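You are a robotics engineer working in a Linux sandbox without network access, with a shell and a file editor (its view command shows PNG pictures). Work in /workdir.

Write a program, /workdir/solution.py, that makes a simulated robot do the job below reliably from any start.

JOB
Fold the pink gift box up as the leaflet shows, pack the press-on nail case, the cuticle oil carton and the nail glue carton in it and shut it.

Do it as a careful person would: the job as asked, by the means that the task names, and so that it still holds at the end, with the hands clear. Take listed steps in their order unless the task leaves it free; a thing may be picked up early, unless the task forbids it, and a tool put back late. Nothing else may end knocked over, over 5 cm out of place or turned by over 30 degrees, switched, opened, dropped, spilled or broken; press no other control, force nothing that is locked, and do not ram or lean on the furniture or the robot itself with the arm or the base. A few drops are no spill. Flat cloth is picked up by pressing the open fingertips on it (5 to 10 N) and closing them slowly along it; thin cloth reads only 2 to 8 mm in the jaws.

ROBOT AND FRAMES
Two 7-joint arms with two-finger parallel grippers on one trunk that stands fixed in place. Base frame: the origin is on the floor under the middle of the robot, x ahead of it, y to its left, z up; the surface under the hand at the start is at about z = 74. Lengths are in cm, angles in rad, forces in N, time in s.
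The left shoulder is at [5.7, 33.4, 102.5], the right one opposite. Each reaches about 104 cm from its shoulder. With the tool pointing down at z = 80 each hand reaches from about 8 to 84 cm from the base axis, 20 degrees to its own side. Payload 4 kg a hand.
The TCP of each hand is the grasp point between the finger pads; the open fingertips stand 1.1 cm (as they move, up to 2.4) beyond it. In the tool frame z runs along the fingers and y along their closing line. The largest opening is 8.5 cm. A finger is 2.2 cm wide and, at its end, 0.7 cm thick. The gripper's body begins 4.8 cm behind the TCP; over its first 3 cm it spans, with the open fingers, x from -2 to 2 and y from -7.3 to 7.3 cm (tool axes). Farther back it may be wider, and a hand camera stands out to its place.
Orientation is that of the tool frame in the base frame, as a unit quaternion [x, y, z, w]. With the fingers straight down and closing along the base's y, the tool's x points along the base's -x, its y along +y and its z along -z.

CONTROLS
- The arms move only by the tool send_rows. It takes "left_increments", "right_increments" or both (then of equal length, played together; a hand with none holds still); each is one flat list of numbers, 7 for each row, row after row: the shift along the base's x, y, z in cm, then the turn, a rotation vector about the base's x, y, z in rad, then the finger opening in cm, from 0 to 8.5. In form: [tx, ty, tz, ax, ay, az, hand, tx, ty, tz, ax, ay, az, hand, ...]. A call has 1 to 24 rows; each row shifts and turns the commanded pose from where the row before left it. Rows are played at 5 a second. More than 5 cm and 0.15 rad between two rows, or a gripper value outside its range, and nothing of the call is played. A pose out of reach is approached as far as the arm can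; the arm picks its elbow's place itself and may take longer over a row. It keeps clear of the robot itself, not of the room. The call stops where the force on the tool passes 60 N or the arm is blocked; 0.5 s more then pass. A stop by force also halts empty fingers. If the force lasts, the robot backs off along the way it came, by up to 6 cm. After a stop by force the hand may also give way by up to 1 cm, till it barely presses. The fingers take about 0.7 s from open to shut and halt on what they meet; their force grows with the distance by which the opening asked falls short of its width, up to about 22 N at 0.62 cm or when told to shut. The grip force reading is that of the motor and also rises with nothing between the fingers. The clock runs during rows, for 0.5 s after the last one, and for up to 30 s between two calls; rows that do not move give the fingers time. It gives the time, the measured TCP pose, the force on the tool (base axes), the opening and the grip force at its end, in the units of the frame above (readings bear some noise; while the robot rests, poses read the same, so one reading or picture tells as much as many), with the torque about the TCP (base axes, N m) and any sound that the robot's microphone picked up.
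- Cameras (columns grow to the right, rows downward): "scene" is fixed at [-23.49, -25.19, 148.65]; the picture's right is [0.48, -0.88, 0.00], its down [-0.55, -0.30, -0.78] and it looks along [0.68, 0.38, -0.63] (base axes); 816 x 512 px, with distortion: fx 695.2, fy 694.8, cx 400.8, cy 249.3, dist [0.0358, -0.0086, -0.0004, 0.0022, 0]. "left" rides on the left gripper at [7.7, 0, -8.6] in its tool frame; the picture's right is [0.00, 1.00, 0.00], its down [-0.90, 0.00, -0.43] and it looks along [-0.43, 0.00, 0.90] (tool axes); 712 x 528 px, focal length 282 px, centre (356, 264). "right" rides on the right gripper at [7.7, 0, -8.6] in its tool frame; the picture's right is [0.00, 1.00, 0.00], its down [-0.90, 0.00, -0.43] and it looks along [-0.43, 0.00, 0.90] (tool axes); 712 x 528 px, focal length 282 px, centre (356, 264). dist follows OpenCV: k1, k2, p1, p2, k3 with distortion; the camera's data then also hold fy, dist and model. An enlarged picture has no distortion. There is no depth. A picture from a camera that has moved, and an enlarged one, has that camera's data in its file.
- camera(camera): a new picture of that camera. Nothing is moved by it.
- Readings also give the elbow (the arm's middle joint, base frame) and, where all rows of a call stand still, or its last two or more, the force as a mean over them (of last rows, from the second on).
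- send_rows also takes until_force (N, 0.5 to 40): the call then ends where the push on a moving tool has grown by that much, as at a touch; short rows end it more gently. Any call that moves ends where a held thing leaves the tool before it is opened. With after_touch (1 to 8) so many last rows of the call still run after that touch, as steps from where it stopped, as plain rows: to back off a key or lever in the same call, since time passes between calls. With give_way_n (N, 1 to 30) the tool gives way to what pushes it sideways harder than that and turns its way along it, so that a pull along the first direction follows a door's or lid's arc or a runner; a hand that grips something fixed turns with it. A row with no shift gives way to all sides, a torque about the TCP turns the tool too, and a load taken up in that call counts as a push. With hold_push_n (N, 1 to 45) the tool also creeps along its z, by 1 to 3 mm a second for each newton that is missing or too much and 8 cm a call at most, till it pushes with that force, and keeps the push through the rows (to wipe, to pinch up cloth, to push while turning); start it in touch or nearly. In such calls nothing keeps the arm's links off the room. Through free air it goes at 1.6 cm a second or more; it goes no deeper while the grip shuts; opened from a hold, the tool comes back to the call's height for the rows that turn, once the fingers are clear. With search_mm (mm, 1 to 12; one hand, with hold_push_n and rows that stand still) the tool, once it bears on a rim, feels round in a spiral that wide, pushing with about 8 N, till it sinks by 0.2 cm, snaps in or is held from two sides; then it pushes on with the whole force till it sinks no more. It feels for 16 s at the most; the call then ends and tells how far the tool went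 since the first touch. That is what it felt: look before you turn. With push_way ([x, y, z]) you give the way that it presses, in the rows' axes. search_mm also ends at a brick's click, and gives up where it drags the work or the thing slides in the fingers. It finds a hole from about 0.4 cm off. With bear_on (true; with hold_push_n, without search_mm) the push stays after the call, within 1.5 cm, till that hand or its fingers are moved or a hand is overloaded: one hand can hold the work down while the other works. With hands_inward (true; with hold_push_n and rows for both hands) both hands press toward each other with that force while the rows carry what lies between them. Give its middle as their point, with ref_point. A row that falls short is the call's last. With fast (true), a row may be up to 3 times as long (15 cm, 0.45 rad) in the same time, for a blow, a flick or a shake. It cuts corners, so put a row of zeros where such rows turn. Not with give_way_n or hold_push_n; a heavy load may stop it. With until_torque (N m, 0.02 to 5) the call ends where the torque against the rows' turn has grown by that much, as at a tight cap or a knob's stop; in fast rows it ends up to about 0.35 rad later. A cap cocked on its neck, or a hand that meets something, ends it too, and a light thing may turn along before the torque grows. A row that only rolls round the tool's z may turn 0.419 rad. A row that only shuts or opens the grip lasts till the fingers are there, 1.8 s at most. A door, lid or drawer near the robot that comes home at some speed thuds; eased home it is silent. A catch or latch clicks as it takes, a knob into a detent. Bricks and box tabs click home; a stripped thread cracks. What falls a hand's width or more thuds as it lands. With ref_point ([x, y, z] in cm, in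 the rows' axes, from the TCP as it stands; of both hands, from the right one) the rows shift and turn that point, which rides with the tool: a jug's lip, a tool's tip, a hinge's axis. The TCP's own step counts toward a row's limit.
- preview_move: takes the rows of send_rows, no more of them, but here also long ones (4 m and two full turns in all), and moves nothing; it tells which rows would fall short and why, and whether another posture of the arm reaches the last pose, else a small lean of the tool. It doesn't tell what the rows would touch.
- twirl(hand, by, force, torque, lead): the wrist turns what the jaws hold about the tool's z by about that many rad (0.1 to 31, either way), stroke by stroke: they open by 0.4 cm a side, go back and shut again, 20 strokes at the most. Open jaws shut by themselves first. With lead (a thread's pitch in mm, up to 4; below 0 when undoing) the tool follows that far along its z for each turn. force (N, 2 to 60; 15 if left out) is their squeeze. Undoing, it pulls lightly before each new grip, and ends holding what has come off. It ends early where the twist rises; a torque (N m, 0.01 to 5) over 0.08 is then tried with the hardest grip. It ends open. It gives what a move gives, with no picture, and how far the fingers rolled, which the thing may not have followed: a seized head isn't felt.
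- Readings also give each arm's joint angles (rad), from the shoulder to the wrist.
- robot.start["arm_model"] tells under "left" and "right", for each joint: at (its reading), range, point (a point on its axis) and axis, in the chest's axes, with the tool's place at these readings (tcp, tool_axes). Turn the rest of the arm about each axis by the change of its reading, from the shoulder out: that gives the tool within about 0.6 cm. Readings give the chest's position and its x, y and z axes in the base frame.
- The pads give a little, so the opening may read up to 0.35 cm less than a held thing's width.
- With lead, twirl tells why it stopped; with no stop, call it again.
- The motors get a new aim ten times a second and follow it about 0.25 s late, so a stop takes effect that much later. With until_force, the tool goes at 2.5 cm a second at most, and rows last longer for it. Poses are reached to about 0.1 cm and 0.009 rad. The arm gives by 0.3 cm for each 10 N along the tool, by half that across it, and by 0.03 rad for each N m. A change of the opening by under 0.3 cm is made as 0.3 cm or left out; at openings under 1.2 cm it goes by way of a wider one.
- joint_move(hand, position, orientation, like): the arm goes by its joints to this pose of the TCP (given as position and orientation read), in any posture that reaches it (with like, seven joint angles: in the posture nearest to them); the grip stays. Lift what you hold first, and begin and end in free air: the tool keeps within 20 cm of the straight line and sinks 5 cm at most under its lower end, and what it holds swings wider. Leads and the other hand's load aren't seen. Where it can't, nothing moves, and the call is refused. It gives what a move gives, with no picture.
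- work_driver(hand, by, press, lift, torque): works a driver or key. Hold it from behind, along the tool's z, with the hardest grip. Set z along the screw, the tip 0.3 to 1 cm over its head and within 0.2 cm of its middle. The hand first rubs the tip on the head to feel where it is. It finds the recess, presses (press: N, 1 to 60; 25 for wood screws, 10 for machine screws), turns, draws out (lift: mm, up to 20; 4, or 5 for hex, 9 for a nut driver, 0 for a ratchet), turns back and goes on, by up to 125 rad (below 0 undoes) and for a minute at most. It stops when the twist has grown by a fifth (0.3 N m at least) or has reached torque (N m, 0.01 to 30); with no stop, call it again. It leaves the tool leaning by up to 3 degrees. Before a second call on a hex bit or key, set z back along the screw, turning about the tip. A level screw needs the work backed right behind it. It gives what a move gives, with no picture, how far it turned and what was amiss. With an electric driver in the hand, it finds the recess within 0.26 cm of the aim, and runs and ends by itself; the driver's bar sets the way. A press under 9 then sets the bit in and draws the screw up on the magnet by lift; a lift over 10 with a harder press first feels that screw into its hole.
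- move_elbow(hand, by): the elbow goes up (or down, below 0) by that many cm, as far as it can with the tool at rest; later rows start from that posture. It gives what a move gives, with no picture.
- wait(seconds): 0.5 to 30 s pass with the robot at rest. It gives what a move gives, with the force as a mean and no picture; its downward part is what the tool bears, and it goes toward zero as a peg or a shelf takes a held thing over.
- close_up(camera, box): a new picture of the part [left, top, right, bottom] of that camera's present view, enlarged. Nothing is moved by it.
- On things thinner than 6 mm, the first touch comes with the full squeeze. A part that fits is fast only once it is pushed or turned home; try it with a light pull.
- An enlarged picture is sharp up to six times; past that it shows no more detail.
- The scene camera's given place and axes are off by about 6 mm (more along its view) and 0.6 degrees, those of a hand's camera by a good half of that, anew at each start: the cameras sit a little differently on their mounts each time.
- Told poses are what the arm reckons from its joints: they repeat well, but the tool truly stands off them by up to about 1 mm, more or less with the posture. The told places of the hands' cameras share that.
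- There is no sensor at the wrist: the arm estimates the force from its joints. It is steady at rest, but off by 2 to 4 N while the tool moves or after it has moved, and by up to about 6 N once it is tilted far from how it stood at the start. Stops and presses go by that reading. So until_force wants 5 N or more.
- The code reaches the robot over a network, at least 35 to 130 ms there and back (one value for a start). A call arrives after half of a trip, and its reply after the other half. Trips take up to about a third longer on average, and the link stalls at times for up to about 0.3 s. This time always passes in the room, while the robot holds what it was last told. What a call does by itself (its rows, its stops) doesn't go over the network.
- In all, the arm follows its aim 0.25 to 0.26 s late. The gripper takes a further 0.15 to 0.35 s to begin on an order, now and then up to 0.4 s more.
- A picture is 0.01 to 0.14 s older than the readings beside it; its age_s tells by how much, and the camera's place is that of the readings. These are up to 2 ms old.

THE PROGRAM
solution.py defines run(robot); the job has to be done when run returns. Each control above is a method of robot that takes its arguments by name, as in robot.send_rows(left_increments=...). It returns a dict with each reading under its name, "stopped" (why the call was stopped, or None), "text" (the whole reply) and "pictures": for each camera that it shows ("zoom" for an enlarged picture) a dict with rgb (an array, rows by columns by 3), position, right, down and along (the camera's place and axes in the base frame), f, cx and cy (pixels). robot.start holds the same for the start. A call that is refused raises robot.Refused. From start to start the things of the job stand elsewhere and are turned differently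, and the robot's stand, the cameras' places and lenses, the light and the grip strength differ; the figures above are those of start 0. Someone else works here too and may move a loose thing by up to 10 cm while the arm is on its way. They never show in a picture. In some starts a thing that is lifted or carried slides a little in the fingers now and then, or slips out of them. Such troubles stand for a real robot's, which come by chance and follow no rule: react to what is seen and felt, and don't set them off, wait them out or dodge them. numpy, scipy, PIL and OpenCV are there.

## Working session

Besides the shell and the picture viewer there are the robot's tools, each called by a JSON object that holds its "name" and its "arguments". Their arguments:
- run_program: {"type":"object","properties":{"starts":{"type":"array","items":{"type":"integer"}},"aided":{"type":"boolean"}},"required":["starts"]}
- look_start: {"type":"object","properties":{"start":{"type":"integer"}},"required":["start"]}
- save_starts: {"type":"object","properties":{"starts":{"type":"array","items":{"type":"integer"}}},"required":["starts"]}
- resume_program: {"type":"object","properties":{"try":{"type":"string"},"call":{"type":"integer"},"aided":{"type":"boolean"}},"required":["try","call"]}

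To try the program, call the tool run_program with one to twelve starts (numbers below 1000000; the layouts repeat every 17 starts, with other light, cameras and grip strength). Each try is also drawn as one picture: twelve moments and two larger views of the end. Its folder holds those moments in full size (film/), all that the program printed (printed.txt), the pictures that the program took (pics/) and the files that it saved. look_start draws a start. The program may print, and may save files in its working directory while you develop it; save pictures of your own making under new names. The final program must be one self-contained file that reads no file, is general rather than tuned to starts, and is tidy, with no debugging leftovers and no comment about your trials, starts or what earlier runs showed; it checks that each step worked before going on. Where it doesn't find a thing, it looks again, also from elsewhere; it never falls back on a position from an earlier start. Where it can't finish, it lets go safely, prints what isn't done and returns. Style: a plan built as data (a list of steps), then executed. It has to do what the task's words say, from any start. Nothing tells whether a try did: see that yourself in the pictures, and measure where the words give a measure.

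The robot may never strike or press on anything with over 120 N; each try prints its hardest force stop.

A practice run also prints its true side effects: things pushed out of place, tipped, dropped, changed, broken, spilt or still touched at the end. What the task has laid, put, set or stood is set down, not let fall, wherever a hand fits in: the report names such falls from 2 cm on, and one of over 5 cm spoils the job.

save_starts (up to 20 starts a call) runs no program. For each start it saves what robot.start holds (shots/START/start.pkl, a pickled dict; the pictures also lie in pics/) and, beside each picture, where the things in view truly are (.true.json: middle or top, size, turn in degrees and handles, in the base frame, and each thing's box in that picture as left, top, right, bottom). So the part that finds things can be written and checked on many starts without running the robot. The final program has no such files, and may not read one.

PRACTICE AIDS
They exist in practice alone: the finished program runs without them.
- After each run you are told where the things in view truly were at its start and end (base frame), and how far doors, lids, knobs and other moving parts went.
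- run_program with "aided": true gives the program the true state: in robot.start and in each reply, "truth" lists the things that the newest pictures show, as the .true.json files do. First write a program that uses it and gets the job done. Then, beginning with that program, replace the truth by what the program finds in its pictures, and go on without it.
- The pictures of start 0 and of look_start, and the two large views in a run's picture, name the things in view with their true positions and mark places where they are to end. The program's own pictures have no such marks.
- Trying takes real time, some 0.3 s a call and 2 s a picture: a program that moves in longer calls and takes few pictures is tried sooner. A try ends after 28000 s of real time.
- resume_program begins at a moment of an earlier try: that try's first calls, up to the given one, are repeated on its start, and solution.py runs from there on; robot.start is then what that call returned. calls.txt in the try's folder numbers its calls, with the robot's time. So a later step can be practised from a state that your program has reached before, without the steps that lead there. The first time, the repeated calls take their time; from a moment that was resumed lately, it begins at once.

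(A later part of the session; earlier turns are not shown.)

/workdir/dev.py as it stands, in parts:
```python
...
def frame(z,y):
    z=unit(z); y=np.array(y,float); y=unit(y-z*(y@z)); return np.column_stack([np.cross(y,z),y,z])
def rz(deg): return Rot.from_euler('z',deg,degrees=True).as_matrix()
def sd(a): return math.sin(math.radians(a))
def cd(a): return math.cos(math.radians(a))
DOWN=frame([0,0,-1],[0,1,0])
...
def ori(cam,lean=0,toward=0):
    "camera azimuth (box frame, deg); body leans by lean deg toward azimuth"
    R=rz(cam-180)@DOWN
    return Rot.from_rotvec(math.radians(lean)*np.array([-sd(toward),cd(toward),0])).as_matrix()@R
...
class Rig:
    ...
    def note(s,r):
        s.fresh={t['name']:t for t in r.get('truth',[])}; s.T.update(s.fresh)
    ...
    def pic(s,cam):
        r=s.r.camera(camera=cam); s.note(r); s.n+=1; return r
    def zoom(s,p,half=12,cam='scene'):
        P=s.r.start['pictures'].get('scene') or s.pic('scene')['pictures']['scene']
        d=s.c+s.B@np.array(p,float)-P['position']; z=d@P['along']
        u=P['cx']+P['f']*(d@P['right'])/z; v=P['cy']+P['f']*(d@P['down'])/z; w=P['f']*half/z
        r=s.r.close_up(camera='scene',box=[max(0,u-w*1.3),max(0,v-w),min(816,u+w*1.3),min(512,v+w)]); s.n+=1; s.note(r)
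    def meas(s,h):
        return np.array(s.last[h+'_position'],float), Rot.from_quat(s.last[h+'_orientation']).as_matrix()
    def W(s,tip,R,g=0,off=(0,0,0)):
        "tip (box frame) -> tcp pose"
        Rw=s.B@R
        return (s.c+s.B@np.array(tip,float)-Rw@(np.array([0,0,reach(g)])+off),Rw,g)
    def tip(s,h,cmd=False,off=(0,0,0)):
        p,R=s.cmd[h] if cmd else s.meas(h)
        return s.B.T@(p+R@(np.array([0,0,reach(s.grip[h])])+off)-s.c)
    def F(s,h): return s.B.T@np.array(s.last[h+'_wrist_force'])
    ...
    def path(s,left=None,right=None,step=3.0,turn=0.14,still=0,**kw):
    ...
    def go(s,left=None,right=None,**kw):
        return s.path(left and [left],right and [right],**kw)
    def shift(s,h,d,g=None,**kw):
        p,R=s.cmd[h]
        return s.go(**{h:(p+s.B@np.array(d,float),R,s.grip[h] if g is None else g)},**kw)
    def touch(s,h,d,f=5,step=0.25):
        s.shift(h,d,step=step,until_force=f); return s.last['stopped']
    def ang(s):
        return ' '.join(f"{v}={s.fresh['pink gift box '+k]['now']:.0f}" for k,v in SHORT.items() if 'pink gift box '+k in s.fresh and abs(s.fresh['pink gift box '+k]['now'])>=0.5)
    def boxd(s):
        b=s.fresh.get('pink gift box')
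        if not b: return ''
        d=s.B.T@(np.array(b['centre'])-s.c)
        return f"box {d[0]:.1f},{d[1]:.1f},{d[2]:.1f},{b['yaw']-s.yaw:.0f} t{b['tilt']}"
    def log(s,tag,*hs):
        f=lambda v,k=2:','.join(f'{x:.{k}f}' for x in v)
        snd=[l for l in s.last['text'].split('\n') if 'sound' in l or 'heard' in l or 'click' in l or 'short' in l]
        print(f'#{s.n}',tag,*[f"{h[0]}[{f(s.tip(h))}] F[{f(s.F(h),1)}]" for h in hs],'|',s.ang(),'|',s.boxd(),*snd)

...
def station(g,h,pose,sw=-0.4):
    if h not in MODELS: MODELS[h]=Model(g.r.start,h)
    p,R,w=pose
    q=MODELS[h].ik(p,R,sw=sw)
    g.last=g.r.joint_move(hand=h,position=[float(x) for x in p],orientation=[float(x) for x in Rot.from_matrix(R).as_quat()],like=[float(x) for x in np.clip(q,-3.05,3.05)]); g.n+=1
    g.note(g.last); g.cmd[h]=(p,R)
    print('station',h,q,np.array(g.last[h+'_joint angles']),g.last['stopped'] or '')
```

{"name": "run_program", "arguments": {"starts": [11], "aided": true}}

```text
start 11: the program ran to its end; ended at 172 s after 43 calls; force stops 0; side effects: nail box is still touched; picture: runs/012_start11/film.png
truly, at the start (base frame, cm): pink gift box middle [37.3, 3.8, 74.1], turned -98.0 degrees; press-on nail case middle [46.6, -30.1, 75.6], turned 156.0 degrees; pink gift box inside top [37.5, 3.8, 74.3], turned -98.0 degrees; cuticle oil carton middle [39.3, -26.8, 75.8], turned 66.0 degrees; nail glue carton middle [33.1, -24.0, 75.6], turned 66.0 degrees; pink gift box left lid wing middle [54.8, 10.7, 74.1], turned to 0.0 degrees (shut 90.0, open 0.0); pink gift box lid middle [53.3, 1.6, 74.1], turned to -0.0 degrees (shut 90.0, open 0.0); pink gift box left back ear middle [46.9, 12.9, 74.1], turned to 0.0 degrees (shut 90.0,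 open 0.0); pink gift box back wall middle [45.5, 2.7, 74.1], turned to -0.0 degrees (shut 90.0, open 0.0); pink gift box lid flap middle [60.5, 0.5, 74.1], turned to 0.0 degrees (shut 90.0, open 0.0); pink gift box right lid wing middle [52.2, -7.7, 74.1], turned to 0.0 degrees (shut 90.0, open 0.0); pink gift box left side middle [38.7, 14.0, 74.1], turned to 0.0 degrees (shut 90.0, open 0.0); pink gift box right back ear middle [44.0, -7.5, 74.1], turned to 0.0 degrees (shut 90.0, open 0.0); pink gift box right side middle [35.8, -6.4, 74.1], turned to 0.0 degrees (shut 90.0, open 0.0); pink gift box left front ear middle [30.3, 15.2, 74.1], turned to -0.0 degrees (shut 90.0, open 0.0); pink gift box front wall middle [29.0, 5.0, 74.1], turned to -0.0 degrees (shut 90.0, open 0.0)
truly, at the end (base frame, cm): pink gift box middle [37.4, 3.8, 74.1], turned -98.0 degrees; press-on nail case middle [46.6, -30.1, 75.6], turned 156.0 degrees; pink gift box inside top [37.5, 3.7, 74.3], turned -98.0 degrees; cuticle oil carton middle [39.3, -26.8, 75.8], turned 66.0 degrees; nail glue carton middle [33.1, -24.0, 75.6], turned 66.0 degrees; pink gift box right side middle [36.1, -5.1, 76.2], turned to 69.9 degrees (shut 90.0, open 0.0); pink gift box back wall middle [45.6, 2.6, 74.1], turned to 0.1 degrees (shut 90.0, open 0.0); pink gift box front wall middle [29.1, 4.9, 74.2], turned to 0.0 degrees (shut 90.0, open 0.0); pink gift box right back ear middle [44.3, -6.2, 76.2], turned to 0.0 degrees (shut 90.0, open 0.0); pink gift box right front ear middle [27.7, -3.9, 76.2], turned to -0.0 degrees (shut 90.0, open 0.0); pink gift box left side middle [38.8, 14.0, 74.2], turned to 0.1 degrees (shut 90.0, open 0.0); pink gift box wall top middle [26.7, 5.2, 74.2], turned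 to -0.0 degrees (shut 90.0, open 0.0); pink gift box left back ear middle [47.0, 12.8, 74.2], turned to 0.1 degrees (shut 90.0, open 0.0); pink gift box left front ear middle [30.3, 15.1, 74.2], turned to -0.0 degrees (shut 90.0, open 0.0); pink gift box inner wall middle [24.2, 5.6, 74.2], turned to -0.0 degrees (shut 90.0, open 0.0); pink gift box lid middle [53.3, 1.5, 74.2], turned to -0.1 degrees (shut 90.0, open 0.0)
truly, parts that move: pink gift box left lid wing turns from 90 (shut) to 0 (open) degrees: 0 at the start, 0 to 0 on the way, 0 at the end; pink gift box lid turns from 90 (shut) to 0 (open) degrees: -0 at the start, -0.1 to -0 on the way, -0.1 at the end; pink gift box left back ear turns from 90 (shut) to 0 (open) degrees: 0 at the start, 0 to 0.1 on the way, 0.1 at the end; pink gift box back wall turns from 90 (shut) to 0 (open) degrees: -0 at the start, -0 to 0.2 on the way, 0.1 at the end; pink gift box lid flap turns from 90 (shut) to 0 (open) degrees: 0 at the start, 0 to 0 on the way, 0 at the end; pink gift box right lid wing turns from 90 (shut) to 0 (open) degrees: 0 at the start, 0 to 0 on the way, 0 at the end; pink gift box left side turns from 90 (shut) to 0 (open) degrees: 0 at the start, 0 to 0.1 on the way, 0.1 at the end; pink gift box right back ear turns from 90 (shut) to 0 (open) degrees: 0 at the start, 0 to 0.1 on the way, 0 at the end
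3.  ] Rs=31 box 0.0,0.0,0.1,0 t0 11
[9.42 3.49] [9.61 3.52] a70 [4.72 0.16 1.4 ] Rs=71 box 0.0,0.0,0.1,0 t0 12
#13 released r[13.40,-0.05,3.55] F[2.9,-0.6,-1.4] | Rs=34 | box 0.0,0.0,0.1,0 t0
[13.5  1. ] [13.44  0.95] under [0.5  0.07 1.2 ] Rs=34 box 0.0,0.0,0.1,0 t0 15
[9.32 2.92] [9.3  2.96] a70 [ 1.9  -2.05 -0.7 ] Rs=70 box 0.0,0.0,0.1,0 t0 16
[11.02  1.04] [10.95  1.04]     rel [-0.77 -1.72  2.2 ] Rs=38 box 0.0,0.0,0.1,0 t0 17
[8.82 3.08] [8.9 3.1] a80 [ 5.27 -0.87 -1.9 ] Rs=78 box 0.0,0.0,0.1,0 t0 18
[11.02  1.04] [11.    1.07]     rel [ 0.4   0.06 -0.6 ] Rs=39 box 0.0,0.0,0.1,0 t0 19
[8.3  3.15] [8.35 3.18] a90 [ 2.3 -2.  -0.4] Rs=88 box 0.0,0.0,0.1,0 t0 20
[11.02  1.04] [10.99  1.08]     rel [ 0.71 -0.71  0.2 ] Rs=44 box 0.0,0.0,0.1,0 t0 21
[8.3  3.15] [8.4  3.13] a90 [ 5.85 -2.11 -1.7 ] Rs=87 box 0.0,0.0,0.1,0 t0 22
[8.3  3.15] [8.38 3.13] wait 5 [ 5.57 -2.25 -1.7 ] Rs=88 box 0.0,0.0,0.1,0 t0 22
[11.02  1.04] [10.99  1.07]     rel [ 2.55 -2.37  0.4 ] Rs=50 box 0.0,0.0,0.1,0 t0 23
[8.3  3.15] [8.34 3.1 ] a90 [ 5.16 -2.2  -2.3 ] Rs=88 box 0.0,0.0,0.1,0 t0 24
[8.3  3.15] [8.33 3.1 ] wait 25 [ 5.21 -1.89 -2.  ] Rs=88 box 0.0,0.0,0.1,0 t0 24
[11.02  1.04] [10.96  1.06]     rel [ 1.31 -2.14  0.9 ] Rs=51 box 0.0,0.0,0.1,0 t0 25
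[8.3  3.15] [8.33 3.12] a90 [ 4.35 -0.8   0.6 ] Rs=89 box 0.0,0.0,0.1,0 t0 26
[11.02  1.04] [10.97  1.06]     rel [ 1.41 -0.    1.5 ] Rs=51 box 0.0,0.0,0.1,0 t0 27
[8.3  3.15] [8.32 3.12] a90 [ 4.3  -1.11  0.2 ] Rs=89 box 0.0,0.0,0.1,0 t0 28
[11.02  1.04] [10.97  1.04]     rel [-1.74 -1.96  1.1 ] Rs=51 box 0.0,0.0,0.1,0 t0 29
[7.78 3.13] [7.83 3.14] a100 [ 4.01 -1.96  0.6 ] Rs=98 box 0.0,0.0,0.1,0 t0 30
[11.02  1.04] [10.97  1.06]     rel [ 1.41 -0.    2.  ] Rs=54 box 0.0,0.0,0.1,0 t0 31
[7.26 3.02] [7.35 3.06] a110 [ 4.06 -1.55  1.1 ] Rs=108 box 0.0,0.0,0.1,0 t0 32
[11.02  1.04] [11.01  1.03]     rel [ 0.48 -1.25  1.  ] Rs=57 box -0.0,0.1,0.1,0 t0 33
[6.78 2.82] [6.87 2.84] a120 [ 4.34 -0.7   0.6 ] Rs=118 box -0.0,0.1,0.1,0 t0 34
[11.02  1.04] [10.95  1.07]     rel [0.71 0.71 1.3 ] Rs=62 box -0.0,0.1,0.1,0 t0 35
[6.78 2.82] [6.84 2.89] a120 [ 2.93 -0.7  -0.3 ] Rs=118 box -0.0,0.1,0.1,0 t0 36
[6.78 2.82] [6.83 2.89] wait 10 [ 2.6  -0.54 -0.5 ] Rs=119 box -0.0,0.1,0.1,0 t0 36
[11.02  1.04] [10.98  1.06]     rel [ 0.55 -2.45  1.5 ] Rs=70 box -0.0,0.1,0.1,0 t0 37
[11.02  1.04] [10.97  1.07] wait 10 [ 0.76 -2.52  1.5 ] Rs=70 box -0.0,0.1,0.1,0 t0 37
[11.02  1.04] [10.97  1.07] wait 30 [ 0.57 -2.65  1.3 ] Rs=70 box -0.0,0.1,0.1,0 t0 37
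```

```bash
cd /workdir; cat > solution.py <<'EOF'
from sys import path; path.insert(0,'/workdir')
from dev import *
def run(robot):
    g=Rig(robot)
    cam=np.array([7.7,0,-8.6])
    if g.c[1]<5:
        Rl=frame([0,-0.9,-0.43],[1,0,0])
        pr=np.array([42,-20,84.])
        station(g,'left',(pr+[0,45,12]-Rl@cam,Rl,8.5),sw=0.3)
        for a in (180,90):
            station(g,'right',(pr,rz(a)@DOWN,0)); g.go(right=(pr,rz(a)@DOWN,0),still=3)
            r=robot.close_up(camera='left',box=[356-160,264-118,356+160,264+118]); print(g.meas('right'),r['pictures']['zoom']['position'])
        g.shift('left',[0,0,5])
    H=ori(180,25,180)
    station(g,'left',g.W([-6,0,15],H),sw=-0.1)
    g.pic('scene')
    R,w,off=ori(0,0,0),0,(-1.1,0,0)
    station(g,'right',g.W([13.5,0,12],R,w,off))
    g.go(right=g.W([13.5,0,6],R,w,off),still=3)
    g.go(left=g.W([0,0,1.5],H),right=g.W([13.3,0,1],R,w,off))
    g.touch('right',[0,0,-2]); z0=g.tip('right',off=off)[2]
    g.touch('left',[0,0,-2]); g.shift('left',[0,0,-1.1]); g.log('held','left')
    def lg(t): print(g.tip('right',True,off)[::2],g.tip('right',False,off)[::2],t,g.F('right'),g.ang(),g.boxd(),g.n,*[l for l in g.last['text'].split('\n') if 'short' in l])
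    L=3.6
    g.go(right=g.W([13.3,0,z0-0.1],R,w,off),step=0.5,still=2)
    g.go(right=g.W([8.15+L,0,z0-0.1],R,w,off),step=0.3,still=2); lg('push')
    g.path(right=[g.W([8.15+L*cd(a),0,z0+L*sd(a)],R,w,off) for a in range(4,41,4)]+[g.W([8.15+(L+0.1)*cd(a),0,z0+(L+0.1)*sd(a)],R,w,off) for a in range(45,71,5)],still=2); lg('a70')
    g.shift('right',[3,0,0]); g.log('released','right')
    R=ori(0,10,0)
    g.go(right=g.W([13.5,0,3],R,w,off))
    def at(a,r=3.2): return g.W([8.15+r*cd(a)+0.15*sd(a),0,0.15+r*sd(a)-0.15*cd(a)+0.38*(a>100)*min(1,(a-100)/70)],R,w,off)
    def wait(t):
        g.last=robot.wait(seconds=t); g.note(g.last); lg(f'wait {t}')
    g.go(right=g.W([13.5,0,1],R,w,off)); lg('under')
    a0=25
    for a,t in ((120,0),(120,3),(120,10),(135,3),(150,3),(160,3),(170,3),(170,10)):
        g.path(right=[at(b) for b in np.linspace(a0,a,10)],still=2); lg(f'a{a}')
        if t: wait(t)
        a0=45
        g.path(right=[at(b) for b in np.linspace(a,a0,10)],still=2); lg(f'    rel')
    g.zoom([8,0,2])
EOF
```

```text
(no output)
```

{"name": "run_program", "arguments": {"starts": [11,14], "aided": true}}

```text
start 11: the program ran to its end; ended at 133 s after 46 calls; force stops 0; side effects: nail box is still touched; picture: runs/013_start11/film.png
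truly, at the start (base frame, cm): pink gift box middle [37.3, 3.8, 74.1], turned -98.0 degrees; press-on nail case middle [46.6, -30.1, 75.6], turned 156.0 degrees; pink gift box inside top [37.5, 3.8, 74.3], turned -98.0 degrees; cuticle oil carton middle [39.3, -26.8, 75.8], turned 66.0 degrees; nail glue carton middle [33.1, -24.0, 75.6], turned 66.0 degrees; pink gift box left lid wing middle [54.8, 10.7, 74.1], turned to 0.0 degrees (shut 90.0, open 0.0); pink gift box lid middle [53.3, 1.6, 74.1], turned to -0.0 degrees (shut 90.0, open 0.0); pink gift box left back ear middle [46.9, 12.9, 74.1], turned to 0.0 degrees (shut 90.0, open 0.0); pink gift box back wall middle [45.5, 2.7, 74.1], turned to -0.0 degrees (shut 90.0, open 0.0); pink gift box lid flap middle [60.5, 0.5, 74.1], turned to 0.0 degrees (shut 90.0, open 0.0); pink gift box right lid wing middle [52.2, -7.7, 74.1], turned to 0.0 degrees (shut 90.0, open 0.0); pink gift box left side middle [38.7, 14.0, 74.1], turned to 0.0 degrees (shut 90.0, open 0.0); pink gift box right back ear middle [44.0, -7.5, 74.1], turned to 0.0 degrees (shut 90.0, open 0.0); pink gift box right side middle [35.8, -6.4, 74.1], turned to 0.0 degrees (shut 90.0, open 0.0); pink gift box left front ear middle [30.3, 15.2, 74.1], turned to -0.0 degrees (shut 90.0, open 0.0); pink gift box front wall middle [29.0, 5.0, 74.1], turned to -0.0 degrees (shut 90.0, open 0.0)
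truly, at the end (base frame, cm): pink gift box middle [37.4, 3.8, 74.1], turned -98.0 degrees; press-on nail case middle [46.6, -30.1, 75.6], turned 156.0 degrees; pink gift box inside top [37.6, 3.8, 74.3], turned -98.0 degrees; cuticle oil carton middle [39.3, -26.8, 75.8], turned 66.0 degrees; nail glue carton middle [33.1, -24.0, 75.6], turned 66.0 degrees; pink gift box right side middle [36.3, -4.1, 76.3], turned to 94.6 degrees (shut 90.0, open 0.0); pink gift box right back ear middle [43.7, -6.7, 76.4], turned to -40.2 degrees (shut 90.0, open 0.0); pink gift box right front ear middle [28.2, -4.7, 76.4], turned to -40.2 degrees (shut 90.0, open 0.0); pink gift box back wall middle [45.6, 2.7, 74.1], turned to 0.2 degrees (shut 90.0, open 0.0); pink gift box front wall middle [29.1, 4.9, 74.2], turned to 0.0 degrees (shut 90.0, open 0.0); pink gift box left side middle [38.8, 14.0, 74.2], turned to 0.1 degrees (shut 90.0, open 0.0); pink gift box wall top middle [26.7, 5.3, 74.2], turned to -0.0 degrees (shut 90.0, open 0.0); pink gift box left back ear middle [47.0, 12.9, 74.2], turned to 0.1 degrees (shut 90.0, open 0.0); pink gift box left front ear middle [30.4, 15.2, 74.2], turned to -0.0 degrees (shut 90.0, open 0.0); pink gift box inner wall middle [24.2, 5.6, 74.2], turned to -0.0 degrees (shut 90.0, open 0.0); pink gift box lid middle [53.4, 1.6, 74.2], turned to -0.1 degrees (shut 90.0, open 0.0)
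truly, parts that move: pink gift box left lid wing turns from 90 (shut) to 0 (open) degrees: 0 at the start, 0 to 0 on the way, 0 at the end; pink gift box lid turns from 90 (shut) to 0 (open) degrees: -0 at the start, -0.1 to -0 on the way, -0.1 at the end; pink gift box left back ear turns from 90 (shut) to 0 (open) degrees: 0 at the start, 0 to 0.1 on the way, 0.1 at the end; pink gift box back wall turns from 90 (shut) to 0 (open) degrees: -0 at the start, -0 to 0.2 on the way, 0.2 at the end; pink gift box lid flap turns from 90 (shut) to 0 (open) degrees: 0 at the start, 0 to 0 on the way, 0 at the end; pink gift box right lid wing turns from 90 (shut) to 0 (open) degrees: 0 at the start, 0 to 0 on the way, 0 at the end; pink gift box left side turns from 90 (shut) to 0 (open) degrees: 0 at the start, 0 to 0.1 on the way, 0.1 at the end; pink gift box right back ear turns from 90 (shut) to 0 (open) degrees: 0 at the start, -70.9 to 0.1 on the way, -40.2 at the end
  2.    0.21  0.79 -2.57] 
#14 held l[0.04,-0.03,0.67] F[-2.2,-2.4,25.1] |  | box 0.0,0.0,0.1,0 t0
[11.75 -0.07] [12.4   0.02] push [12.26 -0.3   5.  ]  box 0.0,0.0,0.1,0 t0 16
[9.42 3.51] [9.65 3.52] a70 [ 2.4  -2.69  1.4 ] Rs=71 box 0.0,0.0,0.1,0 t0 17
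#18 released r[13.49,-0.05,3.52] F[1.9,0.2,0.7] | Rs=33 | box 0.0,0.0,0.1,0 t0
[13.5  1. ] [13.44  0.96] under [ 1.55 -2.41  1.6 ] Rs=33 box 0.0,0.0,0.1,0 t0 20
[6.68 3.1 ] [6.79 3.15] a120 [ 3.71  0.92 -1.2 ] Rs=116 box 0.0,0.0,0.1,0 t0 21
[10.52  2.31] [10.49  2.34]     rel [-1.1  -0.76  0.2 ] Rs=60 box 0.0,0.0,0.1,0 t0 22
[6.68 3.1 ] [6.73 3.14] a120 [7.55 0.15 0.3 ] Rs=117 box 0.0,0.0,0.1,0 t0 23
[6.68 3.1 ] [6.72 3.14] wait 3 [7.37 0.03 0.4 ] Rs=118 box 0.0,0.0,0.1,0 t0 23
[10.52  2.31] [10.5   2.29]     rel [0.79 0.11 1.  ] Rs=68 box 0.0,0.0,0.1,0 t0 24
[6.68 3.1 ] [6.74 3.13] a120 [5.23 0.13 0.1 ] Rs=118 box 0.0,0.0,0.1,0 t0 25
[6.68 3.1 ] [6.73 3.13] wait 10 [5.12 0.21 0.4 ] Rs=118 box 0.0,0.0,0.1,0 t0 25
[10.52  2.31] [10.51  2.28]     rel [ 1.72 -0.77 -0.5 ] Rs=69 box 0.0,0.0,0.1,0 t0 26
[5.99 2.71] [6.06 2.72] a135 [ 3.49 -1.83  0.  ] Rs=132 box 0.0,0.0,0.1,0 t0 27
[5.99 2.71] [6.06 2.72] wait 3 [ 3.7 -1.9  0.2] Rs=132 box 0.0,0.0,0.1,0 t0 27
[10.52  2.31] [10.48  2.26]     rel [ 0.38 -0.55  1.3 ] Rs=77 box 0.0,0.0,0.1,0 t0 28
[5.45 2.15] [5.7  2.33] a150 [10.08 -1.31  6.1 ] Rs=140 Rfe=-11 Rbe=-11 box 0.0,0.0,0.1,0 t0 29
[5.45 2.15] [5.66 2.28] wait 3 [ 9.15 -1.14  5.3 ] Rs=141 Rfe=-14 Rbe=-14 box 0.0,0.0,0.1,0 t0 29
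[10.52  2.31] [10.43  2.31]     rel [ 0.82 -1.5   2.  ] Rs=83 Rfe=-1 Rbe=-1 box 0.0,0.0,0.1,0 t0 30
[5.19 1.71] [5.48 2.15] a160 [ 9.58 -3.5  11.7 ] Rs=145 Rfe=-21 Rbe=-21 box 0.0,0.0,0.1,0 t0 31
[5.19 1.71] [5.41 2.04] wait 3 [ 7.52 -3.18  8.8 ] Rs=148 Rfe=-32 Rbe=-32 box -0.0,0.1,0.1,0 t0 31
[10.52  2.31] [10.44  2.33]     rel [ 0.56 -1.13  0.9 ] Rs=87 Rfe=-13 Rbe=-13 box -0.0,0.1,0.1,0 t0 32
[5.02 1.23] [5.34 1.86] a170 [11.22 -3.67 16.3 ] Rs=151 Rfe=-41 Rbe=-41 box -0.0,0.1,0.1,0 t0 33
[5.02 1.23] [5.15 1.5 ] wait 3 [ 7.29 -2.31  9.6 ] Rs=158 Rfe=-69 Rbe=-69 box -0.0,0.1,0.1,0 t0 33
[10.52  2.31] [10.5   2.31]     rel [-0.03  0.2   0.1 ] Rs=92 Rfe=-35 Rbe=-35 box -0.0,0.1,0.1,0 t0 34
[5.02 1.23] [5.06 1.54] a170 [ 6.84 -1.26 10.  ] Rs=158 Rfe=-69 Rbe=-69 box -0.0,0.1,0.1,0 t0 35
[5.02 1.23] [5.04 1.54] wait 10 [ 6.76 -1.37  9.8 ] Rs=158 Rfe=-71 Rbe=-71 box -0.0,0.1,0.1,0 t0 35
[10.52  2.31] [10.48  2.28]     rel [ 1.54 -0.19  1.5 ] Rs=95 Rfe=-40 Rbe=-40 box -0.0,0.1,0.1,0 t0 36

start 14: the program ran to its end; ended at 132 s after 38 calls; force stops 0; side effects: nail box is still touched; picture: runs/013_start14/film.png
truly, at the start (base frame, cm): pink gift box middle [43.3, 17.3, 74.1], turned -96.0 degrees; press-on nail case middle [44.7, -20.9, 75.6], turned 171.0 degrees; pink gift box inside top [43.4, 17.3, 74.3], turned -96.0 degrees; cuticle oil carton middle [36.8, -19.6, 75.8], turned 81.0 degrees; nail glue carton middle [30.1, -18.6, 75.6], turned 81.0 degrees; pink gift box back wall middle [51.5, 16.4, 74.1], turned to -0.0 degrees (shut 90.0, open 0.0); order board middle [37.6, -19.7, 74.4], turned 81.0 degrees; pink gift box lid middle [59.3, 15.6, 74.1], turned to -0.0 degrees (shut 90.0, open 0.0); pink gift box left back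 ear middle [52.6, 26.7, 74.1], turned to 0.0 degrees (shut 90.0, open 0.0); pink gift box right back ear middle [50.4, 6.2, 74.1], turned to 0.0 degrees (shut 90.0, open 0.0); pink gift box left lid wing middle [60.5, 24.8, 74.1], turned to 0.0 degrees (shut 90.0, open 0.0); pink gift box left side middle [44.4, 27.6, 74.1], turned to 0.0 degrees (shut 90.0, open 0.0); pink gift box right lid wing middle [58.6, 6.3, 74.1], turned to 0.0 degrees (shut 90.0, open 0.0); pink gift box right side middle [42.2, 7.0, 74.1], turned to 0.0 degrees (shut 90.0, open 0.0); pink gift box lid flap middle [66.6, 14.8, 74.1], turned to 0.0 degrees (shut 90.0, open 0.0); pink gift box front wall middle [35.0, 18.2, 74.1], turned to -0.0 degrees (shut 90.0, open 0.0)
truly, at the end (base frame, cm): pink gift box middle [43.4, 17.4, 74.1], turned -96.0 degrees; press-on nail case middle [44.7, -20.9, 75.6], turned 171.0 degrees; pink gift box inside top [43.6, 17.3, 74.3], turned -96.0 degrees; cuticle oil carton middle [36.8, -19.6, 75.8], turned 81.0 degrees; nail glue carton middle [30.1, -18.6, 75.6], turned 81.0 degrees; pink gift box right side middle [42.6, 9.4, 76.3], turned to 93.6 degrees (shut 90.0, open 0.0); pink gift box right front ear middle [34.5, 8.6, 76.4], turned to -36.7 degrees (shut 90.0, open 0.0); pink gift box right back ear middle [50.2, 7.2, 76.4], turned to -36.7 degrees (shut 90.0, open 0.0); pink gift box back wall middle [51.7, 16.5, 74.1], turned to 0.1 degrees (shut 90.0, open 0.0); pink gift box front wall middle [35.1, 18.2, 74.2], turned to 0.0 degrees (shut 90.0, open 0.0); pink gift box left side middle [44.5, 27.6, 74.2], turned to 0.1 degrees (shut 90.0, open 0.0); pink gift box wall top middle [32.7, 18.5, 74.2], turned to -0.0 degrees (shut 90.0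, open 0.0); pink gift box left back ear middle [52.7, 26.8, 74.2], turned to 0.1 degrees (shut 90.0, open 0.0); pink gift box left front ear middle [36.0, 28.5, 74.2], turned to -0.0 degrees (shut 90.0, open 0.0); pink gift box inner wall middle [30.2, 18.7, 74.2], turned to -0.0 degrees (shut 90.0, open 0.0); pink gift box lid middle [59.5, 15.7, 74.2], turned to -0.1 degrees (shut 90.0, open 0.0)
truly, parts that move: pink gift box back wall turns from 90 (shut) to 0 (open) degrees: -0 at the start, -0 to 0.2 on the way, 0.1 at the end; pink gift box lid turns from 90 (shut) to 0 (open) degrees: -0 at the start, -0.1 to -0 on the way, -0.1 at the end; pink gift box left back ear turns from 90 (shut) to 0 (open) degrees: 0 at the start, 0 to 0.1 on the way, 0.1 at the end; pink gift box right back ear turns from 90 (shut) to 0 (open) degrees: 0 at the start, -65.9 to 0.1 on the way, -36.7 at the end; pink gift box left lid wing turns from 90 (shut) to 0 (open) degrees: 0 at the start, 0 to 0 on the way, 0 at the end; pink gift box left side turns from 90 (shut) to 0 (open) degrees: 0 at the start, 0 to 0.1 on the way, 0.1 at the end; pink gift box right lid wing turns from 90 (shut) to 0 (open) degrees: 0 at the start, 0 to 0 on the way, 0 at the end; pink gift box right side turns from 90 (shut) to 0 (open) degrees: 0 at the start, 0 to 156.6 on the way, 93.6 at the end
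d l[-0.02,0.01,0.71] F[-0.3,-3.6,25.7] |  | box 0.0,0.0,0.1,0 t0
[11.75 -0.15] [12.4  -0.03] push [11.14 -1.74  7.5 ]  box 0.0,0.0,0.1,0 t0 10
[9.42 3.43] [9.61 3.44] a70 [ 4.75 -1.21  2.2 ] Rs=70 box -0.1,-0.0,0.1,0 t0 11
#12 released r[13.52,-0.05,3.47] F[-1.1,-0.0,1.2] | Rs=33 | box -0.1,-0.0,0.1,0 t0
[13.5  1. ] [13.5   1.07] under [0.89 1.1  0.7 ] Rs=33 box -0.1,-0.0,0.1,0 t0 14
[6.68 3.1 ] [6.74 3.11] a120 [ 4.19 -0.67 -0.8 ] Rs=116 box -0.1,-0.0,0.1,0 t0 15
[10.52  2.31] [10.52  2.36]     rel [ 0.73 -0.23 -0.3 ] Rs=59 box -0.1,-0.0,0.1,0 t0 16
[6.68 3.1 ] [6.74 3.15] a120 [ 5.06  1.64 -0.1 ] Rs=116 box -0.1,-0.0,0.1,0 t0 17
[6.68 3.1 ] [6.74 3.15] wait 3 [ 4.89  1.32 -0.1 ] Rs=116 box -0.1,-0.0,0.1,0 t0 17
[10.52  2.31] [10.48  2.34]     rel [ 0.44 -0.36 -0.2 ] Rs=66 box -0.1,-0.0,0.1,0 t0 18
[6.68 3.1 ] [6.71 3.12] a120 [ 3.18 -0.57  1.6 ] Rs=116 box -0.1,-0.0,0.1,0 t0 19
[6.68 3.1 ] [6.71 3.12] wait 10 [ 3.07 -0.48  1.3 ] Rs=116 box -0.1,0.1,0.1,0 t0 19
[10.52  2.31] [10.53  2.33]     rel [0.09 0.11 0.1 ] Rs=68 box -0.1,0.1,0.1,0 t0 20
[5.99 2.71] [6.09 2.78] a135 [ 5.03 -0.98  0.7 ] Rs=129 box -0.1,0.1,0.1,0 t0 21
[5.99 2.71] [6.08 2.78] wait 3 [ 4.52 -0.93  0.5 ] Rs=129 box -0.1,0.1,0.1,0 t0 21
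[10.52  2.31] [10.55  2.35]     rel [-0.63 -0.67  0.4 ] Rs=75 box -0.1,0.1,0.1,0 t0 22
[5.45 2.15] [5.7 2.4] a150 [ 6.7 -0.6  5.6] Rs=138 Rfe=-7 Rbe=-7 box -0.1,0.1,0.1,0 t0 23
[5.45 2.15] [5.67 2.37] wait 3 [ 6.06 -0.27  5.3 ] Rs=139 Rfe=-10 Rbe=-10 box -0.1,0.1,0.1,0 t0 23
[10.52  2.31] [10.53  2.33]     rel [-0.19 -0.12  0.9 ] Rs=82 Rfe=-1 Rbe=-1 box -0.1,0.1,0.1,0 t0 24
[5.19 1.71] [5.5  2.19] a160 [ 9.64 -3.71  9.2 ] Rs=143 Rfe=-17 Rbe=-17 box -0.1,0.1,0.1,0 t0 25
[5.19 1.71] [5.41 2.06] wait 3 [ 7.95 -2.89  7.3 ] Rs=145 Rfe=-26 Rbe=-26 box -0.1,0.1,0.1,0 t0 25
[10.52  2.31] [10.57  2.34]     rel [ 1.56 -1.44 -0.3 ] Rs=86 Rfe=-10 Rbe=-10 box -0.1,0.1,0.1,0 t0 26
[5.02 1.23] [5.32 1.94] a170 [11.01 -4.27 12.8 ] Rs=148 Rfe=-32 Rbe=-31 box -0.1,0.1,0.1,0 t0 27
[5.02 1.23] [5.12 1.62] wait 3 [ 5.96 -2.19  6.8 ] Rs=155 Rfe=-60 Rbe=-60 box -0.1,0.1,0.1,0 t0 27
[10.52  2.31] [10.54  2.34]     rel [ 0.28 -0.77  0.1 ] Rs=91 Rfe=-29 Rbe=-29 box -0.1,0.1,0.1,0 t0 28
[5.02 1.23] [5.16 1.66] a170 [ 6.77 -3.21  8.3 ] Rs=154 Rfe=-55 Rbe=-55 box -0.1,0.1,0.1,0 t0 29
[5.02 1.23] [5.09 1.5 ] wait 10 [ 4.99 -2.49  6.3 ] Rs=157 Rfe=-66 Rbe=-66 box -0.1,0.1,0.1,0 t0 29
[10.52  2.31] [10.55  2.35]     rel [-0.09 -0.11  0.2 ] Rs=94 Rfe=-37 Rbe=-37 box -0.1,0.1,0.1,0 t0 30
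```

```bash
cd /workdir; ls; cat dev.py; cat last.sh; cat sheet.py; cat solution.py
```

```text
__pycache__
dev.py
geo.py
last.sh
pics
rect.py
runs
sheet.py
shots
solution.py
start0
topview.py
import numpy as np, math, pickle, time
from scipy.spatial.transform import Rotation as Rot
np.set_printoptions(precision=2, suppress=True, linewidth=160)
def unit(v):
    v=np.array(v,float); return v/np.linalg.norm(v)
def frame(z,y):
    z=unit(z); y=np.array(y,float); y=unit(y-z*(y@z)); return np.column_stack([np.cross(y,z),y,z])
def rz(deg): return Rot.from_euler('z',deg,degrees=True).as_matrix()
def sd(a): return math.sin(math.radians(a))
def cd(a): return math.cos(math.radians(a))
DOWN=frame([0,0,-1],[0,1,0])
def reach(w):
    "tip beyond TCP at opening w"
    return 2.38-5.72+math.sqrt(5.72**2-(w/2-0.6)**2)+0.03
def ori(cam,lean=0,toward=0):
    "camera azimuth (box frame, deg); body leans by lean deg toward azimuth"
    R=rz(cam-180)@DOWN
    return Rot.from_rotvec(math.radians(lean)*np.array([-sd(toward),cd(toward),0])).as_matrix()@R
SHORT={'left side':'Ls','right side':'Rs','left front ear':'Lfe','right front ear':'Rfe','left back ear':'Lbe','right back ear':'Rbe','front wall':'fw','wall top':'wt','inner wall':'iw','back wall':'bw','lid':'lid','lid flap':'flap','left lid wing':'Lw','right lid wing':'Rw'}
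class Rig:
    def __init__(s,robot):
        s.r=robot; s.last=robot.start; s.cmd={}; s.grip={}; s.n=0; s.T={}
        for h in ('left','right'):
            s.cmd[h]=s.meas(h); s.grip[h]=min(8.5,max(0,robot.start[h+'_grip_width']))
            if s.grip[h]<0.05: s.grip[h]=0
        s.note(robot.start); s.setbox()
    def note(s,r):
        s.fresh={t['name']:t for t in r.get('truth',[])}; s.T.update(s.fresh)
    def setbox(s):
        if 'pink gift box' not in s.fresh: s.pic('scene')
        b=s.T['pink gift box']; s.c=np.array(b['centre']); s.c[2]=74; s.B=rz(b['yaw']); s.yaw=b['yaw']
    def pic(s,cam):
        r=s.r.camera(camera=cam); s.note(r); s.n+=1; return r
    def zoom(s,p,half=12,cam='scene'):
        P=s.r.start['pictures'].get('scene') or s.pic('scene')['pictures']['scene']
        d=s.c+s.B@np.array(p,float)-P['position']; z=d@P['along']
        u=P['cx']+P['f']*(d@P['right'])/z; v=P['cy']+P['f']*(d@P['down'])/z; w=P['f']*half/z
        r=s.r.close_up(camera='scene',box=[max(0,u-w*1.3),max(0,v-w),min(816,u+w*1.3),min(512,v+w)]); s.n+=1; s.note(r)
    def meas(s,h):
        return np.array(s.last[h+'_position'],float), Rot.from_quat(s.last[h+'_orientation']).as_matrix()
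    def W(s,tip,R,g=0,off=(0,0,0)):
        "tip (box frame) -> tcp pose"
        Rw=s.B@R
        return (s.c+s.B@np.array(tip,float)-Rw@(np.array([0,0,reach(g)])+off),Rw,g)
    def tip(s,h,cmd=False,off=(0,0,0)):
        p,R=s.cmd[h] if cmd else s.meas(h)
        return s.B.T@(p+R@(np.array([0,0,reach(s.grip[h])])+off)-s.c)
    def F(s,h): return s.B.T@np.array(s.last[h+'_wrist_force'])
    def send(s,rows,**kw):
        n=len(next(iter(rows.values())))
        for k in range(0,n,24):
            s.last=s.r.send_rows(**{h+'_increments':[float(x) for r in v[k:k+24] for x in r] for h,v in rows.items()},**kw); s.n+=1
            s.note(s.last)
            if s.last['stopped']:
                if 'until_force' not in kw: print('STOP',s.last['stopped'])
                for h in rows: s.cmd[h]=s.meas(h)
                break
        return s.last
    def path(s,left=None,right=None,step=3.0,turn=0.14,still=0,**kw):
        T={h:v for h,v in (('left',left),('right',right)) if v is not None}
        rows={h:[] for h in T}
        for i in range(max(len(v) for v in T.values())):
            n=1
            for h,v in T.items():
                p,R,g=v[min(i,len(v)-1)]; p0,R0=s.cmd[h]
                n=max(n,math.ceil(np.linalg.norm(p-p0)/step-1e-6),math.ceil(Rot.from_matrix(R@R0.T).magnitude()/turn))
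            for h,v in T.items():
                p,R,g=v[min(i,len(v)-1)]; p0,R0=s.cmd[h]
                rows[h]+=[list((np.array(p)-p0)/n)+list(Rot.from_matrix(R@R0.T).as_rotvec()/n)+[g]]*n
                s.cmd[h]=(np.array(p,float),R); s.grip[h]=g
        for h in T: rows[h]+=[[0]*6+[s.grip[h]]]*still
        return s.send(rows,**kw)
    def go(s,left=None,right=None,**kw):
        return s.path(left and [left],right and [right],**kw)
    def shift(s,h,d,g=None,**kw):
        p,R=s.cmd[h]
        return s.go(**{h:(p+s.B@np.array(d,float),R,s.grip[h] if g is None else g)},**kw)
    def touch(s,h,d,f=5,step=0.25):
        s.shift(h,d,step=step,until_force=f); return s.last['stopped']
    def ang(s):
        return ' '.join(f"{v}={s.fresh['pink gift box '+k]['now']:.0f}" for k,v in SHORT.items() if 'pink gift box '+k in s.fresh and abs(s.fresh['pink gift box '+k]['now'])>=0.5)
    def boxd(s):
        b=s.fresh.get('pink gift box')
        if not b: return ''
        d=s.B.T@(np.array(b['centre'])-s.c)
        return f"box {d[0]:.1f},{d[1]:.1f},{d[2]:.1f},{b['yaw']-s.yaw:.0f} t{b['tilt']}"
    def log(s,tag,*hs):
        f=lambda v,k=2:','.join(f'{x:.{k}f}' for x in v)
        snd=[l for l in s.last['text'].split('\n') if 'sound' in l or 'heard' in l or 'click' in l or 'short' in l]
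        print(f'#{s.n}',tag,*[f"{h[0]}[{f(s.tip(h))}] F[{f(s.F(h),1)}]" for h in hs],'|',s.ang(),'|',s.boxd(),*snd)

class Model:
    def __init__(s,start,h):
        m=start['arm_model'][h]; C=np.array(start['chest axes']).T; o=np.array(start['chest position'])
        s.at=np.array(m['at']); s.lim=np.array(m['range']); s.pt=np.array(m['point'])@C.T+o
        s.ax=np.array([unit(a) for a in m['axis']])@C.T; s.tcp=C@m['tcp']+o; s.R=C@np.array(m['tool_axes']).T; s.h=h
    def fk(s,q):
        R=np.eye(3); t=np.zeros(3); P=[];A=[]
        Rs=Rot.from_rotvec(s.ax*(np.array(q)-s.at)[:,None]).as_matrix()
        for i in range(7):
            P.append(R@s.pt[i]+t); A.append(R@s.ax[i])
            t=t+R@(s.pt[i]-Rs[i]@s.pt[i]); R=R@Rs[i]
        return R@s.tcp+t,R@s.R,np.array(P),np.array(A)
    def ik(s,p,R,q=None,sw=0.0):
        "posture with q3 near sw"
        best=None
        side=1 if s.h=='left' else -1
        az=math.atan2(p[1]-s.pt[1][1],p[0]-s.pt[1][0])
        for q7 in (-2,0,2):
            q=np.array([-side*az,0.7,sw,1.5,0,1.0,q7])
            for it in range(60):
                c,Rc,P,A=s.fk(q)
                e=np.r_[(p-c)/30,Rot.from_matrix(R@Rc.T).as_rotvec(),sw-q[2]]
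                J=np.vstack([np.cross(A,c-P).T/30,A.T,np.eye(7)[2]])
                dq=np.linalg.solve(J.T@J+1e-3*np.eye(7),J.T@e); q=q+dq*min(1,0.4/max(1e-9,abs(dq).max()))
                if abs(e).max()<1e-4: break
            q=(q+np.pi)%(2*np.pi)-np.pi
            if abs(e).max()<1e-3: return q
        return None
MODELS={}
def station(g,h,pose,sw=-0.4):
    if h not in MODELS: MODELS[h]=Model(g.r.start,h)
    p,R,w=pose
    q=MODELS[h].ik(p,R,sw=sw)
    g.last=g.r.joint_move(hand=h,position=[float(x) for x in p],orientation=[float(x) for x in Rot.from_matrix(R).as_quat()],like=[float(x) for x in np.clip(q,-3.05,3.05)]); g.n+=1
    g.note(g.last); g.cmd[h]=(p,R)
    print('station',h,q,np.array(g.last[h+'_joint angles']),g.last['stopped'] or '')
cat $(ls -d /workdir/runs/* | tail -1)/printed.txt
import sys
from PIL import Image
def sheet(files,out,cols=2,w=None):
    ims=[Image.open(f).convert('RGB') for f in files]
    w=w or ims[0].width
    ims=[i.resize((w,int(i.height*w/i.width))) for i in ims]
    h=max(i.height for i in ims)
    W=Image.new('RGB',(w*cols,h*((len(ims)+cols-1)//cols)))
    for k,i in enumerate(ims): W.paste(i,((k%cols)*w,(k//cols)*h))
    W.save(out)
if __name__=='__main__':
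    sheet(sys.argv[3:],'/workdir/pics/s.png',int(sys.argv[1]),int(sys.argv[2]) or None)
from sys import path; path.insert(0,'/workdir')
from dev import *
def run(robot):
    g=Rig(robot)
    cam=np.array([7.7,0,-8.6])
    if g.c[1]<5:
        Rl=frame([0,-0.9,-0.43],[1,0,0])
        pr=np.array([42,-20,84.])
        station(g,'left',(pr+[0,45,12]-Rl@cam,Rl,8.5),sw=0.3)
        for a in (180,90):
            station(g,'right',(pr,rz(a)@DOWN,0)); g.go(right=(pr,rz(a)@DOWN,0),still=3)
            r=robot.close_up(camera='left',box=[356-160,264-118,356+160,264+118]); print(g.meas('right'),r['pictures']['zoom']['position'])
        g.shift('left',[0,0,5])
    H=ori(180,25,180)
    station(g,'left',g.W([-6,0,15],H),sw=-0.1)
    g.pic('scene')
    R,w,off=ori(0,0,0),0,(-1.1,0,0)
    station(g,'right',g.W([13.5,0,12],R,w,off))
    g.go(right=g.W([13.5,0,6],R,w,off),still=3)
    g.go(left=g.W([0,0,1.5],H),right=g.W([13.3,0,1],R,w,off))
    g.touch('right',[0,0,-2]); z0=g.tip('right',off=off)[2]
    g.touch('left',[0,0,-2]); g.shift('left',[0,0,-1.1]); g.log('held','left')
    def lg(t): print(g.tip('right',True,off)[::2],g.tip('right',False,off)[::2],t,g.F('right'),g.ang(),g.boxd(),g.n,*[l for l in g.last['text'].split('\n') if 'short' in l])
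    L=3.6
    g.go(right=g.W([13.3,0,z0-0.1],R,w,off),step=0.5,still=2)
    g.go(right=g.W([8.15+L,0,z0-0.1],R,w,off),step=0.3,still=2); lg('push')
    g.path(right=[g.W([8.15+L*cd(a),0,z0+L*sd(a)],R,w,off) for a in range(4,41,4)]+[g.W([8.15+(L+0.1)*cd(a),0,z0+(L+0.1)*sd(a)],R,w,off) for a in range(45,71,5)],still=2); lg('a70')
    g.shift('right',[3,0,0]); g.log('released','right')
    R=ori(0,10,0)
    g.go(right=g.W([13.5,0,3],R,w,off))
    def at(a,r=3.2): return g.W([8.15+r*cd(a)+0.15*sd(a),0,0.15+r*sd(a)-0.15*cd(a)+0.38*(a>100)*min(1,(a-100)/70)],R,w,off)
    def wait(t):
        g.last=robot.wait(seconds=t); g.note(g.last); lg(f'wait {t}')
    g.go(right=g.W([13.5,0,1],R,w,off)); lg('under')
    a0=25
    for a,t in ((120,0),(120,3),(120,10),(135,3),(150,3),(160,3),(170,3),(170,10)):
        g.path(right=[at(b) for b in np.linspace(a0,a,10)],still=2); lg(f'a{a}')
        if t: wait(t)
        a0=45
        g.path(right=[at(b) for b in np.linspace(a,a0,10)],still=2); lg(f'    rel')
    g.zoom([8,0,2])
```

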